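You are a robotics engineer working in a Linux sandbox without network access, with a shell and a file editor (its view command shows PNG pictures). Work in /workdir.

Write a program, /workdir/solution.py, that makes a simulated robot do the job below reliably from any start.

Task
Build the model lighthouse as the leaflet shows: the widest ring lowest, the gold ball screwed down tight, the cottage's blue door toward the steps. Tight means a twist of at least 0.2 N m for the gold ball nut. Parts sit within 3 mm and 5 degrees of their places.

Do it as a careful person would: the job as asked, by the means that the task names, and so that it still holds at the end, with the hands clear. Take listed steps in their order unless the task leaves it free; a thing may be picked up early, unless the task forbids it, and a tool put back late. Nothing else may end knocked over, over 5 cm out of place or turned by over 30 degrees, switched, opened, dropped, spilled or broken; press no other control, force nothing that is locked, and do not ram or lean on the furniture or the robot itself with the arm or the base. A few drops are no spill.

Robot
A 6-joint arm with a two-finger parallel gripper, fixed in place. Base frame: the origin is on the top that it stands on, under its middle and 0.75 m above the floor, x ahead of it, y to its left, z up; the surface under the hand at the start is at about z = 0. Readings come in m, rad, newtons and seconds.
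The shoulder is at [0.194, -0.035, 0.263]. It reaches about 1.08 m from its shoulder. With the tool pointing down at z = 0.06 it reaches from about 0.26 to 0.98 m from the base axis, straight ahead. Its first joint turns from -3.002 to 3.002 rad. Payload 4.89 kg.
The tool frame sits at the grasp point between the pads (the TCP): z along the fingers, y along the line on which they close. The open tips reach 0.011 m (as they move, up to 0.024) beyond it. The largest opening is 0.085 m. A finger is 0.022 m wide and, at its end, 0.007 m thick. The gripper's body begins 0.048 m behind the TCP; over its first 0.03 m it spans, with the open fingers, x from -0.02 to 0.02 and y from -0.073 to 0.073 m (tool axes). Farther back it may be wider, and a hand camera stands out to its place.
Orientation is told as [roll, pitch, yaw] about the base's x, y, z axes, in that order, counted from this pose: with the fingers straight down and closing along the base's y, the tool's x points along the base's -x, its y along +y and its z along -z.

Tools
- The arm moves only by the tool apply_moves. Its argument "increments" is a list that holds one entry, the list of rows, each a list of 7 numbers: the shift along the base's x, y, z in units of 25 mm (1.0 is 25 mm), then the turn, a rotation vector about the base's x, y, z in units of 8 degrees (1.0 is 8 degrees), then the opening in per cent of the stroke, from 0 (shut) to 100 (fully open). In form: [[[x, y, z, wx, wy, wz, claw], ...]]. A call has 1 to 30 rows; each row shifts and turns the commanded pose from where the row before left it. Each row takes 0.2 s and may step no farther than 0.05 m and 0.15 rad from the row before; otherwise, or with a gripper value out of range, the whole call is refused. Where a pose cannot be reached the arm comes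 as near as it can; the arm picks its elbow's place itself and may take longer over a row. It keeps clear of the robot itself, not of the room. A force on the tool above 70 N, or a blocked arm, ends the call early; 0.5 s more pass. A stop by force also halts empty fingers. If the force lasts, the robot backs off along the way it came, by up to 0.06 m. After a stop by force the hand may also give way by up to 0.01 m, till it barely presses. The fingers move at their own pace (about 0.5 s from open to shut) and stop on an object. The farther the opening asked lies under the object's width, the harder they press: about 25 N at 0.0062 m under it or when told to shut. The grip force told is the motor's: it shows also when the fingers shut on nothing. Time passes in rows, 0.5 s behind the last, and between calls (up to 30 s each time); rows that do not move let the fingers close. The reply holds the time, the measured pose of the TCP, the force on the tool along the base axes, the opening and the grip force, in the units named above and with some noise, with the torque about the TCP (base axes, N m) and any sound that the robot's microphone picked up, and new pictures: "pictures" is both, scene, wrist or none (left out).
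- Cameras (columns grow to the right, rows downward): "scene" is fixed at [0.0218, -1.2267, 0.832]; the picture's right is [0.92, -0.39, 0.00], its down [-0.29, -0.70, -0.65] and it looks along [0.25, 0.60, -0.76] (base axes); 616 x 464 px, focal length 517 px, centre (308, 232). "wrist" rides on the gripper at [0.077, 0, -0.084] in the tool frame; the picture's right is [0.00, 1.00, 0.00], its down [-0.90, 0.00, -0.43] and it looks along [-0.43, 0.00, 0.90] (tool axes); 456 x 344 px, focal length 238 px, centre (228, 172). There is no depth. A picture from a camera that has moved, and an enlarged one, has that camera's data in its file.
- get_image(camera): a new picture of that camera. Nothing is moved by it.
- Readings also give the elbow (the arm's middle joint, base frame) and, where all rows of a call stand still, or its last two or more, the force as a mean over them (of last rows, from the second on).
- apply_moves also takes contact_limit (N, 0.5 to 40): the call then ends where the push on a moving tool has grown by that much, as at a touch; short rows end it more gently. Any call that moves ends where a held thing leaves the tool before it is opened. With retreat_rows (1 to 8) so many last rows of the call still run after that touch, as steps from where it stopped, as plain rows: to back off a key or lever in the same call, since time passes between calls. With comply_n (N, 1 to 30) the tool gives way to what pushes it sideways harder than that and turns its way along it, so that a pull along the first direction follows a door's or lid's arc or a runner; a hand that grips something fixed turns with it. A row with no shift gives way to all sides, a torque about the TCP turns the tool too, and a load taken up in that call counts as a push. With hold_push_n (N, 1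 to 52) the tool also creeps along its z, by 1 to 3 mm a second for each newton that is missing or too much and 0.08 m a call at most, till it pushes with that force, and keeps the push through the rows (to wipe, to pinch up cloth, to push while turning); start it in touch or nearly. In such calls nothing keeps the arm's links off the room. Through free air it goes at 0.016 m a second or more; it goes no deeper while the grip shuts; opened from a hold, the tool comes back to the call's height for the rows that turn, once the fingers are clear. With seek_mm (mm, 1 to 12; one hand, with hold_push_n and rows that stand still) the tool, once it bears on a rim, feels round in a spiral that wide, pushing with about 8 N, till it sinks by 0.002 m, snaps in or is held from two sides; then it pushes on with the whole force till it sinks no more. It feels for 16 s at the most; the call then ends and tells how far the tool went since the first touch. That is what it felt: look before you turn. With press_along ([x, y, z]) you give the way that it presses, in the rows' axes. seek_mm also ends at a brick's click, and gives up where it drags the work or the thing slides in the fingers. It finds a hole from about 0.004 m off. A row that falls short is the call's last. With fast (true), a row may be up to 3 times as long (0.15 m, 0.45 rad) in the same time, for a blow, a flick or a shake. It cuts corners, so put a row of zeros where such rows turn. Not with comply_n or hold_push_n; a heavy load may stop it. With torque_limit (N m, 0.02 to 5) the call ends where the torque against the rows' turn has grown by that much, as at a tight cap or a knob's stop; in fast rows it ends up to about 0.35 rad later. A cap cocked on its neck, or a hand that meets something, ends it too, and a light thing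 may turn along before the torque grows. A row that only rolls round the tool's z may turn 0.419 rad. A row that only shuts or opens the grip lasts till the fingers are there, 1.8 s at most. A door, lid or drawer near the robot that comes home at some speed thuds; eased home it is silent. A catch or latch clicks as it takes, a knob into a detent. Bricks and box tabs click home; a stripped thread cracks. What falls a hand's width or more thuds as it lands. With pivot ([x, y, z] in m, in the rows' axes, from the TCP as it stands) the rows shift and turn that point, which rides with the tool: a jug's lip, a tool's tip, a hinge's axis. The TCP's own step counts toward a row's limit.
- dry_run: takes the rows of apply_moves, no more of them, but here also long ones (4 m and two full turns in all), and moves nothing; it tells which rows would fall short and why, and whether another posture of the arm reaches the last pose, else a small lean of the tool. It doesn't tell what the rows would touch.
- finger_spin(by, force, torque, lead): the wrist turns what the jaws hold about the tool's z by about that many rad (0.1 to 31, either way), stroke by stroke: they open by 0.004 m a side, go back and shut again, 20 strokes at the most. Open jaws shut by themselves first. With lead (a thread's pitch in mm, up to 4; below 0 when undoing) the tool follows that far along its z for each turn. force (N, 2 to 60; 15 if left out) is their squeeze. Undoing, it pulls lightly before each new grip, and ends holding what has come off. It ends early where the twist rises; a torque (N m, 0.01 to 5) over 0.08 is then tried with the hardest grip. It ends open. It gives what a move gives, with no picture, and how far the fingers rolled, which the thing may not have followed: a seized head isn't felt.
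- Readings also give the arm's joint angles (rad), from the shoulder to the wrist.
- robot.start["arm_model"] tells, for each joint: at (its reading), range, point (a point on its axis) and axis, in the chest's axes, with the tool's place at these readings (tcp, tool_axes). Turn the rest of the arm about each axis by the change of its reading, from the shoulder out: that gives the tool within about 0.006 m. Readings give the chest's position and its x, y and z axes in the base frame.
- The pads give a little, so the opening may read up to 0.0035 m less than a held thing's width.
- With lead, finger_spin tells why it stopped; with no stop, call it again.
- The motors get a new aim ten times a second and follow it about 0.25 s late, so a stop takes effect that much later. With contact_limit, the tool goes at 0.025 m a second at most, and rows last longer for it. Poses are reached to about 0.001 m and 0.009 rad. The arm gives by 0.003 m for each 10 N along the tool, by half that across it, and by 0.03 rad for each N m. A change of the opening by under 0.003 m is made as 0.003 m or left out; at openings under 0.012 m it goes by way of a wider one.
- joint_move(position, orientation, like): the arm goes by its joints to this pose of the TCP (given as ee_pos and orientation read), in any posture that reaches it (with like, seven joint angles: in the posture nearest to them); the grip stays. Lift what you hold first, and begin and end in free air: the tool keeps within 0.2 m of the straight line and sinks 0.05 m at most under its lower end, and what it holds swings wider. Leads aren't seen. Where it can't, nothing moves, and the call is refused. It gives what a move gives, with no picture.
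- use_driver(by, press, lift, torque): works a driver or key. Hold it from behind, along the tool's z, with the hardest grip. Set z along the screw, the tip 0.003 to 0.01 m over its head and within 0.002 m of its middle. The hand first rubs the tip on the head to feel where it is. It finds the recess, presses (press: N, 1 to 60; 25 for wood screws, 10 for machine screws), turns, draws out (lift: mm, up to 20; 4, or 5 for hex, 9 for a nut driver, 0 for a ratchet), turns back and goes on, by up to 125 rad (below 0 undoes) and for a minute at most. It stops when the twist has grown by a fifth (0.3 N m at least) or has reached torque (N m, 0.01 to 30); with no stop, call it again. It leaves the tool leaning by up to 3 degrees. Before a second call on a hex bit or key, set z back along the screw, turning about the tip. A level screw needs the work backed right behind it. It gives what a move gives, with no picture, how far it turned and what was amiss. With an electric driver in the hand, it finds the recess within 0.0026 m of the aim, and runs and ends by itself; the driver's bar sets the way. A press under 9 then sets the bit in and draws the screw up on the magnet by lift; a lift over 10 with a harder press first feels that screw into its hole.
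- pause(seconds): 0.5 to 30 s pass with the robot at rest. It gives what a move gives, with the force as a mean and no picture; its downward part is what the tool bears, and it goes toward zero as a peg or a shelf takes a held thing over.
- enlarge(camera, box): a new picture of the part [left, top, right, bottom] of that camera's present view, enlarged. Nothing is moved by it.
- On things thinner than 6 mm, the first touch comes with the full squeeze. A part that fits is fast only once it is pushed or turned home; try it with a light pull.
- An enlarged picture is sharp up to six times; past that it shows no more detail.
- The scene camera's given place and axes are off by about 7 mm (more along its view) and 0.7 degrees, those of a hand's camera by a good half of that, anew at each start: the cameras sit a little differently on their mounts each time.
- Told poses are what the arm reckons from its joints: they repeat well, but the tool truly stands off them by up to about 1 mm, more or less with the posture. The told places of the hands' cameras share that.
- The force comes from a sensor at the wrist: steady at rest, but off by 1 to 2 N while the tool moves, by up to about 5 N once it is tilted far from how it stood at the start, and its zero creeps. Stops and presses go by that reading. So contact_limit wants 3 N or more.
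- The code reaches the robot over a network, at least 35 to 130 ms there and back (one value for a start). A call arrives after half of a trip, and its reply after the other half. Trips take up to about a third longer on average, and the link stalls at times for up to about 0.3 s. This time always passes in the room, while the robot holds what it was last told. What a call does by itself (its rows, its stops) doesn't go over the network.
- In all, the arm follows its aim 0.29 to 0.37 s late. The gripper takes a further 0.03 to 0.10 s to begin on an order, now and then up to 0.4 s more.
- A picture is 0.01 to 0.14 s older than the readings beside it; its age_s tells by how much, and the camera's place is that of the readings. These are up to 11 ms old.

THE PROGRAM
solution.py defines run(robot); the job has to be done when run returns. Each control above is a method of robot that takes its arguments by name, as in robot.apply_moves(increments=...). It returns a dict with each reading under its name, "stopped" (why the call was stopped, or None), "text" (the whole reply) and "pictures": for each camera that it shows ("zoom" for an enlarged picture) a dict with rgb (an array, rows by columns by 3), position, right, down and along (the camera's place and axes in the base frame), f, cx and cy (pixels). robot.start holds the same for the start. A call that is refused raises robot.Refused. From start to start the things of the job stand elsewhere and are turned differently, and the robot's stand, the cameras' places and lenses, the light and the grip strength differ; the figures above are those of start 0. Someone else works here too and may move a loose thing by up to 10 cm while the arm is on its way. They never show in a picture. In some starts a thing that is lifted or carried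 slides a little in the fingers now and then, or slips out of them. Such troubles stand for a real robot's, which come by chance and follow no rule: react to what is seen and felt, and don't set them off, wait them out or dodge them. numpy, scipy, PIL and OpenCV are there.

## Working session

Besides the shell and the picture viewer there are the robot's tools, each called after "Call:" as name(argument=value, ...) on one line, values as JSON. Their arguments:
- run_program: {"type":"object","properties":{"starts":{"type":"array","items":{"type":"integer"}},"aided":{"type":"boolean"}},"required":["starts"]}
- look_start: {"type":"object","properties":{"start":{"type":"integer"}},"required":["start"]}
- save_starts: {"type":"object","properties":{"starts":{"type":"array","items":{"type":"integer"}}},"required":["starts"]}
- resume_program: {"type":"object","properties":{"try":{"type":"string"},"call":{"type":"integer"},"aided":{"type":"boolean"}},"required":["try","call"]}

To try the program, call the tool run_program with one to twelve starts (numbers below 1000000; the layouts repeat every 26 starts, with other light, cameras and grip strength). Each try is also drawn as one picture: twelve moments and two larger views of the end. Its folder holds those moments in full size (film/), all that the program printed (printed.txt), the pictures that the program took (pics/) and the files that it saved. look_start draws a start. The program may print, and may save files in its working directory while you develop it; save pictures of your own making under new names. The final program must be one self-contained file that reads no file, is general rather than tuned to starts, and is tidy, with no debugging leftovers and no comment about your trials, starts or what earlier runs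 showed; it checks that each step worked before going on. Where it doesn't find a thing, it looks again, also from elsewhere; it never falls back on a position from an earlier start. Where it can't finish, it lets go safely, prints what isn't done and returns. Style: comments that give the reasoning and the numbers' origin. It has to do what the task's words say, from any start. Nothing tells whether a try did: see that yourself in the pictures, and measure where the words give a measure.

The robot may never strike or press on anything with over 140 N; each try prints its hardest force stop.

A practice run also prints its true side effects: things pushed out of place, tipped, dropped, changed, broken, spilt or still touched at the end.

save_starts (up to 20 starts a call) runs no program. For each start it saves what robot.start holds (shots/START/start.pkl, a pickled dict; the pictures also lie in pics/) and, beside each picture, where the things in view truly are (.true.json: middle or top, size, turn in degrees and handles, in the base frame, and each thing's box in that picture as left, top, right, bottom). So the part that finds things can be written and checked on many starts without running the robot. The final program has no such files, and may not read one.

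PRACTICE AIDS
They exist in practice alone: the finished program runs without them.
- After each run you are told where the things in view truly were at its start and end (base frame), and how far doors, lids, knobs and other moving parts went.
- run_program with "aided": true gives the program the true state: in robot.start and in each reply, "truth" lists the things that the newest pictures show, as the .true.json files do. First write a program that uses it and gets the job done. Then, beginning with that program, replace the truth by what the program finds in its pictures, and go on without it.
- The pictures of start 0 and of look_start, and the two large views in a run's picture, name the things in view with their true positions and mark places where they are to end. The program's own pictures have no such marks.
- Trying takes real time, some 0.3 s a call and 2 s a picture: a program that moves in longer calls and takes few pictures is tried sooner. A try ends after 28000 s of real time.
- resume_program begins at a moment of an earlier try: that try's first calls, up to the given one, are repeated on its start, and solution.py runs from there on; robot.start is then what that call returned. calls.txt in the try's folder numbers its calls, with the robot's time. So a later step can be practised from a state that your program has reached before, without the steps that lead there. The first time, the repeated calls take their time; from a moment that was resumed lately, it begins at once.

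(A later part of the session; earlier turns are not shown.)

Call:
run_program(starts=[27,29,30,38], aided=true)

```text
start 27: the program ran to its end; ended at 42 s after 47 calls; force stops 0; side effects: none; picture: runs/009_start27/film.png
truly, at the start (base frame, m): grey model rock middle [0.099, -0.668, 0.112], turned -136.0 degrees; widest white tower ring middle [0.31, -0.246, 0.021], turned 117.0 degrees; wide red tower ring middle [0.072, -0.379, 0.021], turned -101.0 degrees; middle white tower ring middle [0.335, -0.351, 0.019], turned 86.0 degrees; narrow red tower ring middle [0.196, -0.282, 0.021], turned -89.0 degrees; narrowest white tower ring middle [0.081, -0.298, 0.021], turned -32.0 degrees; gallery middle [0.197, -0.37, 0.016], turned -89.0 degrees; yellow lens middle [0.221, -0.947, 0.02], turned 178.0 degrees; lantern glass middle [0.11, -0.95, 0.024], turned -90.0 degrees; round red roof middle [0.178, -0.858, 0.019], turned -180.0 degrees; white cottage middle [0.29, -0.834, 0.023], turned -160.0 degrees; cottage roof middle [0.298, -0.937, 0.025], turned -86.0 degrees; gold ball nut middle [0.003, -0.896, 0.013], turned -100.0 degrees; mosquito mat heater plug middle [0.588, -0.4, 0.15], turned -90.0 degrees; mosquito mat heater cord middle [0.546, -0.45, 0.027]; lighthouse ring board middle [0.196, -0.326, 0.004], turned -89.0 degrees
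truly, at the end (base frame, m): grey model rock middle [0.099, -0.668, 0.112], turned -136.0 degrees; widest white tower ring middle [0.31, -0.246, 0.021], turned 117.0 degrees; wide red tower ring middle [0.072, -0.379, 0.021], turned -101.0 degrees; narrow red tower ring middle [0.196, -0.282, 0.021], turned -89.0 degrees; narrowest white tower ring middle [0.081, -0.298, 0.021], turned -32.0 degrees; gallery middle [0.197, -0.37, 0.016], turned -89.0 degrees; yellow lens middle [0.221, -0.947, 0.02], turned 178.0 degrees; lantern glass middle [0.11, -0.95, 0.024], turned -90.0 degrees; round red roof middle [0.178, -0.858, 0.019], turned -180.0 degrees; white cottage middle [0.29, -0.834, 0.023], turned -160.0 degrees; cottage roof middle [0.298, -0.937, 0.025], turned -86.0 degrees; gold ball nut middle [0.003, -0.896, 0.013], turned -100.0 degrees; lighthouse leaflet middle [0.47, -0.835, 0.133], turned -90.0 degrees; lighthouse parts board middle [0.2, -0.91, 0.004], turned -90.0 degrees; mosquito heater switch middle [0.41, -0.56, 0.025], turned to -7.0 degrees (shut -7.0, open 7.0); mosquito mat heater middle [0.458, -0.57, 0.028], turned -90.0 degrees
truly, parts that move: mosquito heater switch turns from -7 (shut) to 7 (open) degrees: -7 at the start, -7 to -7 on the way, -7 at the end
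aim [ 0.22609208 -0.63055902  0.        ] [0.099, -0.668, 0.112]
{'name': 'lighthouse leaflet', 'centre': [0.47, -0.835, 0.133], 'size': [0.42, 0.193, 0.265], 'yaw': -90.0, 'tilt': 0, 'foot_top_z': [0.0, 0.265]}
leaflet [ 0.3735 -0.835   0.    ] 0.0 12 2
calibrated 0.74 [2.4, -2.5, -0.5, 1.3, -10.6, -3.9] [[0.3, 0.4, -0.2], [-0.1, -0.2, 0.0], [0.6, -1.0, -0.2], [-1.2, 0.1, -0.7], [-0.6, 0.2, 0.2], [0.5, 0.1, 1.6], [0.3, 0.1, -1.2], [0.2, 0.4, 0.4]]
== cottage call 39 t 31.8
MISHAP there is no clear way for the arm call 41
MISHAP there is no clear way for the arm call 43
MISHAP there is no clear way for the arm call 45
MISHAP there is no clear way for the arm call 47
Traceback (most recent call last):
  File "solution.py", line 1642, in run
    try: _run(spy)
         ~~~~^^^^^
  File "solution.py", line 1603, in run
    Job(robot).build()
    ~~~~~~~~~~~~~~~~^^
  File "solution.py", line 1598, in build
    self.add(kind)
    ~~~~~~~~^^^^^^
  File "solution.py", line 1635, in add
    CUR[0]=kind.name; print('==',kind,'call',self.robot.n,'t',self.arm.reply['time']); return _add(self,kind)
                                                                                              ~~~~^^^^^^^^^^^
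  File "solution.py", line 1592, in add
    raise Mishap(f"the {kind} could not be fitted")
<run_path>.Mishap: the cottage could not be fitted

END call 47 t 41.7

start 29: the program ran to its end; ended at 1 s after 1 calls; force stops 0; side effects: none; picture: runs/009_start29/film.png
truly, at the start (base frame, m): grey model rock middle [0.185, -0.619, 0.112], turned -98.0 degrees; widest white tower ring middle [0.391, -0.222, 0.019], turned 72.0 degrees; wide red tower ring middle [0.173, -0.325, 0.021], turned 94.0 degrees; middle white tower ring middle [0.343, -0.351, 0.021], turned -97.0 degrees; narrow red tower ring middle [0.241, -0.235, 0.021], turned 113.0 degrees; narrowest white tower ring middle [0.146, -0.232, 0.021], turned 69.0 degrees; gallery middle [0.248, -0.311, 0.016], turned -93.0 degrees; yellow lens middle [0.15, -0.75, 0.009], turned 180.0 degrees; lantern glass middle [0.144, -0.825, 0.024], turned 159.0 degrees; round red roof middle [0.221, -0.835, 0.019], turned 165.0 degrees; white cottage middle [0.35, -0.787, 0.023], turned -138.0 degrees; cottage roof middle [0.335, -0.902, 0.025], turned 0.0 degrees; gold ball nut middle [0.269, -0.909, 0.02], turned -143.0 degrees
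truly, at the end (base frame, m): grey model rock middle [0.185, -0.619, 0.112], turned -98.0 degrees; widest white tower ring middle [0.391, -0.222, 0.019], turned 72.0 degrees; wide red tower ring middle [0.173, -0.325, 0.021], turned 94.0 degrees; middle white tower ring middle [0.343, -0.351, 0.021], turned -97.0 degrees; narrow red tower ring middle [0.241, -0.235, 0.021], turned 113.0 degrees; narrowest white tower ring middle [0.146, -0.232, 0.021], turned 69.0 degrees; gallery middle [0.248, -0.311, 0.016], turned -93.0 degrees; yellow lens middle [0.15, -0.75, 0.009], turned 180.0 degrees; lantern glass middle [0.144, -0.825, 0.024], turned 159.0 degrees; round red roof middle [0.221, -0.835, 0.019], turned 165.0 degrees; white cottage middle [0.35, -0.787, 0.023], turned -138.0 degrees; cottage roof middle [0.335, -0.902, 0.025], turned 0.0 degrees; gold ball nut middle [0.269, -0.909, 0.02], turned -143.0 degrees
aim [ 0.2639049  -0.57974879  0.        ] [0.185, -0.619, 0.112]
Traceback (most recent call last):
  File "solution.py", line 1642, in run
    try: _run(spy)
         ~~~~^^^^^
  File "solution.py", line 1603, in run
    Job(robot).build()
    ~~~~~~~~~~~~~~~~^^
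  File "solution.py", line 1595, in build
    self.survey()
    ~~~~~~~~~~~^^
  File "solution.py", line 1660, in aided_survey
    self.eyes.travel(W.raised(self.arm.aim,0.45))
    ~~~~~~~~~~~~~~~~^^^^^^^^^^^^^^^^^^^^^^^^^^^^^
  File "solution.py", line 1219, in travel
    raise Mishap(f"the arm did not arrive ({stopped})")
<run_path>.Mishap: the arm did not arrive (the pose is out of reach)

END call 1 t 0.9

start 30: the program ran to its end; ended at 601 s after 373 calls; force stops 0; side effects: none; picture: runs/009_start30/film.png
truly, at the start (base frame, m): grey model rock middle [0.241, -0.538, 0.112], turned 176.0 degrees; widest white tower ring middle [0.439, -0.19, 0.019], turned -152.0 degrees; wide red tower ring middle [0.159, -0.358, 0.019], turned 100.0 degrees; middle white tower ring middle [0.428, -0.328, 0.021], turned -15.0 degrees; narrow red tower ring middle [0.3, -0.226, 0.021], turned -90.0 degrees; narrowest white tower ring middle [0.215, -0.226, 0.021], turned -90.0 degrees; gallery middle [0.3, -0.314, 0.016], turned -90.0 degrees; yellow lens middle [0.393, -0.832, 0.02], turned 13.0 degrees; lantern glass middle [0.175, -0.864, 0.024], turned -164.0 degrees; round red roof middle [0.269, -0.782, 0.019], turned 174.0 degrees; white cottage middle [0.342, -0.808, 0.023], turned -92.0 degrees; cottage roof middle [0.363, -0.899, 0.025], turned -2.0 degrees; gold ball nut middle [0.475, -0.794, 0.013], turned 104.0 degrees
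truly, at the end (base frame, m): grey model rock middle [0.243, -0.539, 0.112], turned 175.0 degrees; widest white tower ring middle [0.286, -0.56, 0.037], turned 141.0 degrees; wide red tower ring middle [0.285, -0.56, 0.063], turned 111.0 degrees; middle white tower ring middle [0.285, -0.56, 0.089], turned -38.0 degrees; narrow red tower ring middle [0.286, -0.56, 0.115], turned -97.0 degrees; gallery middle [0.285, -0.56, 0.162], turned -93.0 degrees; lantern glass middle [0.285, -0.56, 0.175], turned -149.0 degrees; round red roof middle [0.285, -0.56, 0.202], turned -180.0 degrees; cottage roof middle [0.192, -0.551, 0.065], turned -5.0 degrees; gold ball nut middle [0.485, -0.459, 0.013], turned -19.0 degrees; mosquito heater switch middle [0.51, -0.51, 0.025], turned to -7.0 degrees (shut -7.0, open 7.0); mosquito mat heater middle [0.558, -0.52, 0.028], turned -90.0 degrees; lighthouse ring board middle [0.3, -0.27, 0.004], turned -90.0 degrees; lighthouse leaflet middle [0.583, -0.786, 0.133], turned -90.0 degrees; lighthouse parts board middle [0.28, -0.853, 0.004], turned -92.0 degrees
truly, parts that move: mosquito heater switch turns from -7 (shut) to 7 (open) degrees: -7 at the start, -7 to -7 on the way, -7 at the end; desk fan speed dial turns from 0 (shut) to 120 (open) degrees: 0 at the start, 0 to 0 on the way, 0 at the end; desk fan vanes turns from 0 (shut) to 180 (open) degrees: 0 at the start, 0 to 0 on the way, 0 at the end
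 -0. ]
  hold 0.51 [0.0, -0.1, 0.0] across 0.1 turned 0.2 opening 0.0376
  sight 0.72 1.0 [-0.3, -0.2, 1.4] 0.0 [0.2, 0.2, 0.2]
  hold 0.5 [-0.0, -0.1, -0.3] across 0.2 turned 0.2 opening 0.0376
  hold 0.5 [0.2, -0.1, -0.1] across 0.1 turned 0.2 opening 0.0376
  down True left 2.3 [0.2, -0.4] [-0.1, -0.6, 1.5] 0.0376
  seek  left 1.5 [1.9, -0.9] [0.9, 1.4, 7.8] 0.0372 484.1
  down True left 1.6 [1.7, -0.9] [-0.1, -0.6, 1.4] 0.0372
  seated 0.37 0.71 [1.5, -1.2, 1.0] 1.1
== round roof call 303 t 488.0
inspect round roof 0.85 [269.4, -781.0, 19.9] tilt 0.0 [-0.5, -0.3, 0.1]
plan round roof lean 0 tip [0.0, 0.0, 2.0] flaw 0.3 0.05
  before 0.86 1.0 0.86 [-0.4, -0.6, 0.8] 0.0
  shut 0.0475 0.048 17.9 [0.2, -0.5, 1.8] [-0.0, -0.1, 0.9]
  first 0.77 [0.3, -0.4, -0.7] depth -0.8 [-0.4 -0.2  0. ]
   #315 stopped in row 3: the held thing left the tool; the commanded pose is now the measured one
MISHAP the round roof has slipped out call 315
inspect round roof 0.85 [268.1, -779.5, 20.0] tilt 0.0 [-0.3, -0.5, -0.0]
plan round roof lean 0 tip [0.0, 0.0, 2.0] flaw 0.3 0.04
  before 0.86 1.0 0.86 [-0.3, -0.4, 0.7] 0.0
  shut 0.0473 0.048 18.6 [0.0, -0.4, 1.4] [0.4, -0.1, 0.5]
  first 0.79 [0.2, -0.4, -0.6] depth -0.6 [ 0.2 -0.2  0. ]
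  hold 0.83 [0.1, -0.2, 0.3] across 0.3 turned 0.1 opening 0.0473
  sight 0.83 1.0 [1.1, -1.4, 1.3] 0.0 [0.5, 0.2, 0.0]
  hold 0.82 [0.2, -0.1, -0.1] across 0.1 turned 0.1 opening 0.0473
  hold 0.82 [0.3, 0.1, -0.2] across 0.2 turned 0.1 opening 0.0473
  down True left 1.3 [0.6, -0.2] [0.4, -0.3, 1.6] 0.0473
  seated 0.72 0.95 [0.4, -0.2, 1.4] 0.3
== gold ball nut call 344 t 541.8
inspect gold ball nut 0.39 [475.4, -793.5, 14.1] tilt 16.6 [-0.5, -0.1, -0.1]
plan gold ball nut lean 0 tip [0.0, 0.0, 7.0] flaw 0.22 0.31
  before 0.65 1.0 0.49 [0.1, -0.5, 0.1] 16.6
  shut 0.0252 0.026 18.2 [-0.7, -0.7, 3.5] [-0.4, -0.5, 1.8]
  first 0.73 [1.6, -0.9, -3.7] depth -3.9 [-1.2 -2.1  0.7]
  hold 0.72 [-1.0, 0.3, 2.8] across 0.9 turned 4.1 opening 0.0252
  sight 0.77 0.78 [1.7, -0.9, 2.4] 0.0 [-0.1, 0.1, 0.3]
  hold 0.71 [0.2, -0.3, -1.5] across 0.8 turned 2.2 opening 0.0252
  hold 0.71 [-0.1, -0.4, 0.3] across 0.4 turned 2.4 opening 0.0252
  hold 0.71 [-0.3, 0.1, 0.0] across 0.2 turned 1.5 opening 0.0252
  down [0.5, -0.3, 12.6]
   #369 the grip shut on nothing
   #369 ['heard: thud']
  spin [0.4, -0.1, 9.0] ['fingers rolled: 2.618', 'strokes: 2', 'stopped: the grip shut on nothing'] 596.2
  seated 0.22 0.93 [2.4, 1.9, -5.1] 1.0
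END call 373 t 600.6

start 38: the program ran to its end; ended at 33 s after 36 calls; force stops 0; side effects: none; picture: runs/009_start38/film.png
truly, at the start (base frame, m): grey model rock middle [0.094, -0.641, 0.112], turned 134.0 degrees; widest white tower ring middle [0.32, -0.258, 0.021], turned -91.0 degrees; wide red tower ring middle [0.058, -0.352, 0.018], turned -21.0 degrees; middle white tower ring middle [0.341, -0.356, 0.019], turned -140.0 degrees; narrow red tower ring middle [0.2, -0.292, 0.021], turned 3.0 degrees; narrowest white tower ring middle [0.066, -0.273, 0.02], turned -7.0 degrees; gallery middle [0.164, -0.379, 0.016], turned 145.0 degrees; yellow lens middle [0.358, -0.846, 0.009], turned 94.0 degrees; lantern glass middle [0.131, -0.923, 0.024], turned -6.0 degrees; round red roof middle [0.082, -0.83, 0.019], turned -19.0 degrees; white cottage middle [0.285, -0.863, 0.023], turned 0.0 degrees; cottage roof middle [0.285, -0.952, 0.025], turned 0.0 degrees; gold ball nut middle [0.211, -0.89, 0.02], turned -73.0 degrees; mosquito mat heater plug middle [0.588, -0.4, 0.15], turned -90.0 degrees; desk fan plug middle [0.588, -0.17, 0.15], turned -90.0 degrees; mosquito mat heater cord middle [0.546, -0.45, 0.027]
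truly, at the end (base frame, m): grey model rock middle [0.094, -0.641, 0.112], turned 134.0 degrees; widest white tower ring middle [0.32, -0.258, 0.021], turned -91.0 degrees; wide red tower ring middle [0.058, -0.352, 0.018], turned -21.0 degrees; middle white tower ring middle [0.341, -0.356, 0.019], turned -140.0 degrees; narrow red tower ring middle [0.2, -0.292, 0.021], turned 3.0 degrees; narrowest white tower ring middle [0.066, -0.273, 0.02], turned -7.0 degrees; gallery middle [0.164, -0.379, 0.016], turned 145.0 degrees; yellow lens middle [0.358, -0.846, 0.009], turned 94.0 degrees; lantern glass middle [0.131, -0.923, 0.024], turned -6.0 degrees; round red roof middle [0.082, -0.83, 0.019], turned -19.0 degrees; white cottage middle [0.285, -0.863, 0.023], turned 0.0 degrees; cottage roof middle [0.285, -0.952, 0.025], turned 0.0 degrees; gold ball nut middle [0.211, -0.89, 0.02], turned -73.0 degrees; lighthouse parts board middle [0.2, -0.91, 0.004], turned -90.0 degrees; lighthouse ring board middle [0.202, -0.319, 0.004], turned -90.0 degrees; mosquito heater switch middle [0.41, -0.56, 0.025], turned to -7.0 degrees (shut -7.0, open 7.0)
truly, parts that move: mosquito heater switch turns from -7 (shut) to 7 (open) degrees: -7 at the start, -7 to -7 on the way, -7 at the end
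aim [ 0.21935315 -0.63521737  0.        ] [0.094, -0.641, 0.112]
{'name': 'lighthouse leaflet', 'centre': [0.47, -0.835, 0.133], 'size': [0.42, 0.193, 0.265], 'yaw': -90.0, 'tilt': 0, 'foot_top_z': [0.0, 0.265]}
leaflet [ 0.3735 -0.835   0.    ] 0.0 12 2
Traceback (most recent call last):
  File "solution.py", line 1642, in run
    try: _run(spy)
         ~~~~^^^^^
  File "solution.py", line 1603, in run
    Job(robot).build()
    ~~~~~~~~~~~~~~~~^^
  File "solution.py", line 1596, in build
    self.calibrate()
    ~~~~~~~~~~~~~~^^
  File "solution.py", line 1324, in calibrate
    eyes.stand_for(middle if distance > 0.3 else plinth, distance, 0.06, [ROCK], from_the_side([], 62 * DEG), rots)
    ~~~~~~~~~~~~~~^^^^^^^^^^^^^^^^^^^^^^^^^^^^^^^^^^^^^^^^^^^^^^^^^^^^^^^^^^^^^^^^^^^^^^^^^^^^^^^^^^^^^^^^^^^^^^^^^
  File "solution.py", line 1270, in stand_for
    self.travel(best)
    ~~~~~~~~~~~^^^^^^
  File "solution.py", line 1219, in travel
    raise Mishap(f"the arm did not arrive ({stopped})")
<run_path>.Mishap: the arm did not arrive (the pose is out of reach)

END call 36 t 33.2
```

```bash
cd /workdir && wc -l src/*.py && cat mk.sh && cat src/a_geom.py src/b_shape.py
```

```text
   93 src/a_geom.py
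  212 src/b_shape.py
  219 src/c_models.py
  186 src/d_view.py
  121 src/e_arm.py
  111 src/f_world.py
   93 src/g_plan.py
  142 src/h_search.py
  101 src/i_eyes.py
  325 src/k_job.py
   43 src/y_dev.py
   36 src/z_aid.py
   25 src/z_exp.py
 1707 total
#!/bin/bash
cd /workdir; cat src/[a-w]_*.py $(for f in "$@"; do echo src/$f.py; done) > solution.py; python3 -c "import solution" && wc -l solution.py
import functools
import itertools

import cv2
import numpy as np
from scipy.spatial import ConvexHull
from scipy.spatial.transform import Rotation

MM = 1e-3
DEG = np.pi / 180
EX, EY, UP = np.eye(3)


# ----------------------------------------------------------------------------
# Poses (4 x 4 matrices)
# ----------------------------------------------------------------------------

def unit(v):
    v = np.asarray(v, float)
    return v / np.maximum(np.linalg.norm(v, axis=-1, keepdims=True), 1e-12)


def turn(rotvec):
    return Rotation.from_rotvec(rotvec).as_matrix()


def rotvec_of(rot):
    return Rotation.from_matrix(rot).as_rotvec()


def pose(rot=None, at=(0, 0, 0)):
    out = np.eye(4)
    if rot is not None:
        out[:3, :3] = rot
    out[:3, 3] = at
    return out


def inverse(p):
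    return pose(p[:3, :3].T, -p[:3, :3].T @ p[:3, 3])


def apply(p, points):
    return np.asarray(points, float) @ p[:3, :3].T + p[:3, 3]


def shifted(p, by):
    return pose(p[:3, :3], p[:3, 3] + by)


def nudged(p, step):
    """The pose shifted by step[:3] and turned by step[3:] about its own origin."""
    return pose(turn(step[3:]) @ p[:3, :3], p[:3, 3] + step[:3])


def step_between(a, b):
    return np.r_[b[:3, 3] - a[:3, 3], rotvec_of(b[:3, :3] @ a[:3, :3].T)]


def swing(a, b):
    """The smallest rotation that takes direction a to direction b."""
    axis = np.cross(a, b)
    if np.linalg.norm(axis) < 1e-9:
        axis = np.cross(a, EX if abs(a[0]) < 0.9 else EY)
    return turn(unit(axis) * angle(a, b))


def angle(a, b):
    return float(np.arccos(np.clip(unit(a) @ unit(b), -1, 1)))


def heading(v):
    return float(np.arctan2(v[1], v[0]))


def level(azimuth):
    return np.array([np.cos(azimuth), np.sin(azimuth), 0.0])


def wrap(a):
    return (a + np.pi) % (2 * np.pi) - np.pi


def gap(a, b):
    """Distance and angle between two poses."""
    return np.linalg.norm(step_between(a, b).reshape(2, 3), axis=1)


def line_points(a, b, step):
    """Points along a line, evenly spread, none at its ends."""
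    a, b = np.asarray(a, float), np.asarray(b, float)
    n = max(1, int(round(np.linalg.norm(b - a) / step)))
    return a + (np.arange(n)[:, None] + 0.5) / n * (b - a)


# ----------------------------------------------------------------------------
# Shapes. Each can tell which points lie inside it, which edges a camera would
# see on it, and gives points on its skin for clearance checks.
# ----------------------------------------------------------------------------

class Lathe:
    """A solid of revolution about z. The profile is (radius, height) in mm,
    anticlockwise. Corners blunter than `crease` show only as an outline.
    Without `floor` its lower end is a mere cut, with no edge."""

    def __init__(self, profile, crease=28 * DEG, step=2.0 * MM, opaque=True, floor=True):
        self.profile = np.array(profile, float) * MM
        self.step, self.opaque, self.floor = step, opaque, floor
        ahead = np.roll(self.profile, -1, 0) - self.profile
        self.normal = unit(np.c_[ahead[:, 1], -ahead[:, 0]])
        before = np.roll(self.normal, 1, 0)
        self.sharp = (self.normal * before).sum(1) < np.cos(crease)
        self.low = self.profile.min(0) * [0, 1] - [0, MM]
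        self.cell = 0.1 * MM
        size = np.ceil((self.profile.max(0) + MM - self.low) / self.cell).astype(int)
        self.solid = np.zeros(size[::-1], np.uint8)
        cv2.fillPoly(self.solid, [np.round((self.profile - self.low) / self.cell).astype(np.int32)], 1)
        # Shrunk a little, so that an edge does not hide itself.
        self.solid = cv2.erode(self.solid, np.ones((5, 5), np.uint8))

    def inside(self, points):
        if not self.opaque:
            return np.zeros(points.shape[:-1], bool)
        col = np.minimum(np.hypot(points[..., 0], points[..., 1]) / self.cell, self.solid.shape[1] - 1)
        row = np.clip((points[..., 2] - self.low[1]) / self.cell, 0, self.solid.shape[0] - 1)
        return self.solid[row.astype(int), col.astype(int)] > 0

    def edges(self, eye):
        points, tangents = [], []
        rho, toward = max(np.hypot(eye[0], eye[1]), 1e-9), heading(eye)
        for k, (r, z) in enumerate(self.profile):
            if r > 0 and (self.floor or z > self.profile[0, 1]):
                count = max(20, int(2 * np.pi * r / self.step))
                phi = (np.arange(count) + 0.5) * 2 * np.pi / count
                facing = [n[0] * (rho * np.cos(phi - toward) - r) + n[1] * (eye[2] - z) > 0
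                          for n in (self.normal[k - 1], self.normal[k])]
                if self.sharp[k]:
                    phi = phi[facing[0] | facing[1] | (not self.opaque)]
                else:
                    phi = phi[facing[0] != facing[1]]
                points.append(np.c_[r * np.cos(phi), r * np.sin(phi), np.full(len(phi), z)])
                tangents.append(np.c_[-np.sin(phi), np.cos(phi), np.zeros(len(phi))])
            # The two lines at which the view grazes the cone up to the next corner.
            nr, nz = self.normal[k]
            if nr > 0.05:
                graze = (r - nz * (eye[2] - z) / nr) / rho
                if abs(graze) < 1:
                    r1, z1 = self.profile[(k + 1) % len(self.profile)]
                    for side in (-1, 1):
                        out = level(toward + side * np.arccos(graze))
                        a, b = r * out + z * UP, r1 * out + z1 * UP
                        points.append(line_points(a, b, self.step))
                        tangents.append(np.tile(unit(b - a), (len(points[-1]), 1)))
        return np.vstack(points), np.vstack(tangents)

    def skin(self, step):
        out = []
        for a, b in zip(self.profile, np.roll(self.profile, -1, 0)):
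            for r, z in np.vstack([a, line_points(a, b, step)[:int(np.linalg.norm(b - a) > step) * 99]]):
                phi = np.linspace(0, 2 * np.pi, max(1, int(2 * np.pi * r / step)), endpoint=False)
                out.append(np.c_[r * np.cos(phi), r * np.sin(phi), np.full(len(phi), z)])
        return np.vstack(out)


class Block:
    """A convex solid given by its corners (mm). `shown` picks the edges to look for."""

    def __init__(self, corners, step=2.0 * MM, shown=None):
        self.corners = np.array(corners, float) * MM
        hull = ConvexHull(self.corners)
        self.faces = hull.simplices
        self.planes = np.unique(np.round(hull.equations, 6), axis=0)
        points, tangents, sides = [np.zeros((0, 3))], [np.zeros((0, 3))], [np.zeros((0, 2, 4))]
        for i, j in itertools.combinations(range(len(self.faces)), 2):
            shared = np.intersect1d(self.faces[i], self.faces[j])
            if len(shared) == 2 and hull.equations[i, :3] @ hull.equations[j, :3] < 0.97:
                a, b = self.corners[shared]
                if shown is None or shown(a / MM, b / MM):
                    points.append(line_points(a, b, step))
                    tangents.append(np.tile(unit(b - a), (len(points[-1]), 1)))
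                    sides.append(np.tile(hull.equations[[i, j]], (len(points[-1]), 1, 1)))
        self.points, self.tangents, self.sides = map(np.concatenate, (points, tangents, sides))

    def inside(self, points):
        return (points @ self.planes[:, :3].T + self.planes[:, 3] < -0.2 * MM).all(-1)

    def edges(self, eye):
        seen = (self.sides @ np.append(eye, 1) > 0).any(1)
        return self.points[seen], self.tangents[seen]

    def hull(self):
        return Hull.around(self.corners, self.planes[:, :3])

    def skin(self, step):
        out = [self.corners]
        for a, b, c in self.corners[self.faces]:
            n = int(max(np.linalg.norm(b - a), np.linalg.norm(c - a), np.linalg.norm(c - b)) / step) + 1
            i, j = np.nonzero(np.add.outer(np.arange(n + 1), np.arange(n + 1)) <= n)
            out.append(a + np.outer(i / n, b - a) + np.outer(j / n, c - a))
        return np.vstack(out)


class Lines:
    """Edges without a body (mm). With `facing` they show from that side only."""

    def __init__(self, lines, step=2.0 * MM, facing=None):
        lines = np.array(lines, float) * MM
        runs = [line_points(a, b, step) for a, b in lines]
        self.points = np.vstack(runs)
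        self.tangents = np.vstack([np.tile(unit(b - a), (len(run), 1)) for (a, b), run in zip(lines, runs)])
        self.facing = facing

    def inside(self, points):
        return np.zeros(points.shape[:-1], bool)

    def edges(self, eye):
        if self.facing is None:
            return self.points, self.tangents
        seen = unit(eye - self.points) @ self.facing > 0.15
        return self.points[seen], self.tangents[seen]

    def skin(self, step):
        return np.zeros((0, 3))


class Shape:
    """Several solids as one thing."""

    def __init__(self, *solids, grain=3 * MM):
        self.solids = solids
        self.round = all(isinstance(solid, Lathe) for solid in solids)
        points = np.vstack([s.skin(grain) for s in solids])
        self.skin = points[np.unique(np.round(points / grain * 1.3), axis=0, return_index=True)[1]]
        self.outer = points[ConvexHull(points).vertices]
        self.hull = Hull.around(self.outer)
        self.middle = (points.min(0) + points.max(0)) / 2
        self.radius = float(np.linalg.norm(points - self.middle, axis=1).max())

    def hides(self, points, eye, steps=44):
        """Which of the points this thing hides from the eye (all in its own frame)."""
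        ray = unit(eye - points)
        offset = points - self.middle
        mid = -(offset * ray).sum(1)
        half = np.sqrt(np.maximum(mid ** 2 - (offset ** 2).sum(1) + self.radius ** 2, 0))
        near = np.maximum(mid - half, 0)
        far = np.minimum(mid + half, np.linalg.norm(eye - points, axis=1))
        hidden = far > near
        if hidden.any():
            # Steps are short near the point, where thin walls matter most.
            share = np.linspace(0.04, 1, steps) ** 1.5
            along = near[hidden, None] + (far - near)[hidden, None] * share
            probes = points[hidden, None] + along[..., None] * ray[hidden, None]
            hidden[hidden] = np.any([s.inside(probes).any(1) for s in self.solids], axis=0)
        return hidden

    def edges(self, eye, most=None):
        points, tangents = map(np.vstack, zip(*[s.edges(eye) for s in self.solids]))
        if most and len(points) > most:
            some = np.linspace(0, len(points) - 1, most).astype(int)
            points, tangents = points[some], tangents[some]
        seen = ~self.hides(points, eye)
        return points[seen], tangents[seen]


class Hull:
    """A convex stand-in for a thing, for clearances and for what it hides."""

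    # 16 directions round the axis at three heights, and the poles: within 2 % on a cylinder.
    SIDES = np.array([np.cos(e) * level(a) + np.sin(e) * UP for a in np.arange(16) * np.pi / 8
                      for e in (-np.pi / 4, 0, np.pi / 4)] + [UP, -UP])

    def __init__(self, normals, limits, middle, radius):
        self.normals, self.limits, self.middle, self.radius = normals, limits, middle, radius

    @classmethod
    def around(cls, points, sides=SIDES):
        middle = (points.min(0) + points.max(0)) / 2
        return cls(sides, (points @ sides.T).max(0), middle, np.linalg.norm(points - middle, axis=1).max())

    def at(self, where):
        normals = self.normals @ where[:3, :3].T
        return Hull(normals, self.limits + normals @ where[:3, 3], apply(where, self.middle), self.radius)

    def grown(self, by):
        return Hull(self.normals, self.limits + by, self.middle, self.radius + by)

    def distance(self, points):
        return (points @ self.normals.T - self.limits).max(-1)

    def cuts(self, points, eye):
        """Which sight lines from these points to the eye pass through it."""
        room = self.limits - points @ self.normals.T
        rate = (eye - points) @ self.normals.T
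        share = room / np.where(np.abs(rate) < 1e-12, 1e-12, rate)
        enters = np.where(rate < 0, share, 0).max(1)
        leaves = np.where(rate >= 0, share, 1).min(1)
        return np.maximum(enters, 0) < np.minimum(leaves, 1)


def box(x, y, z):
    return list(itertools.product(x, y, z))


def loop(points):
    return [(a, b) for a, b in zip(points, list(points[1:]) + [points[0]])]
```

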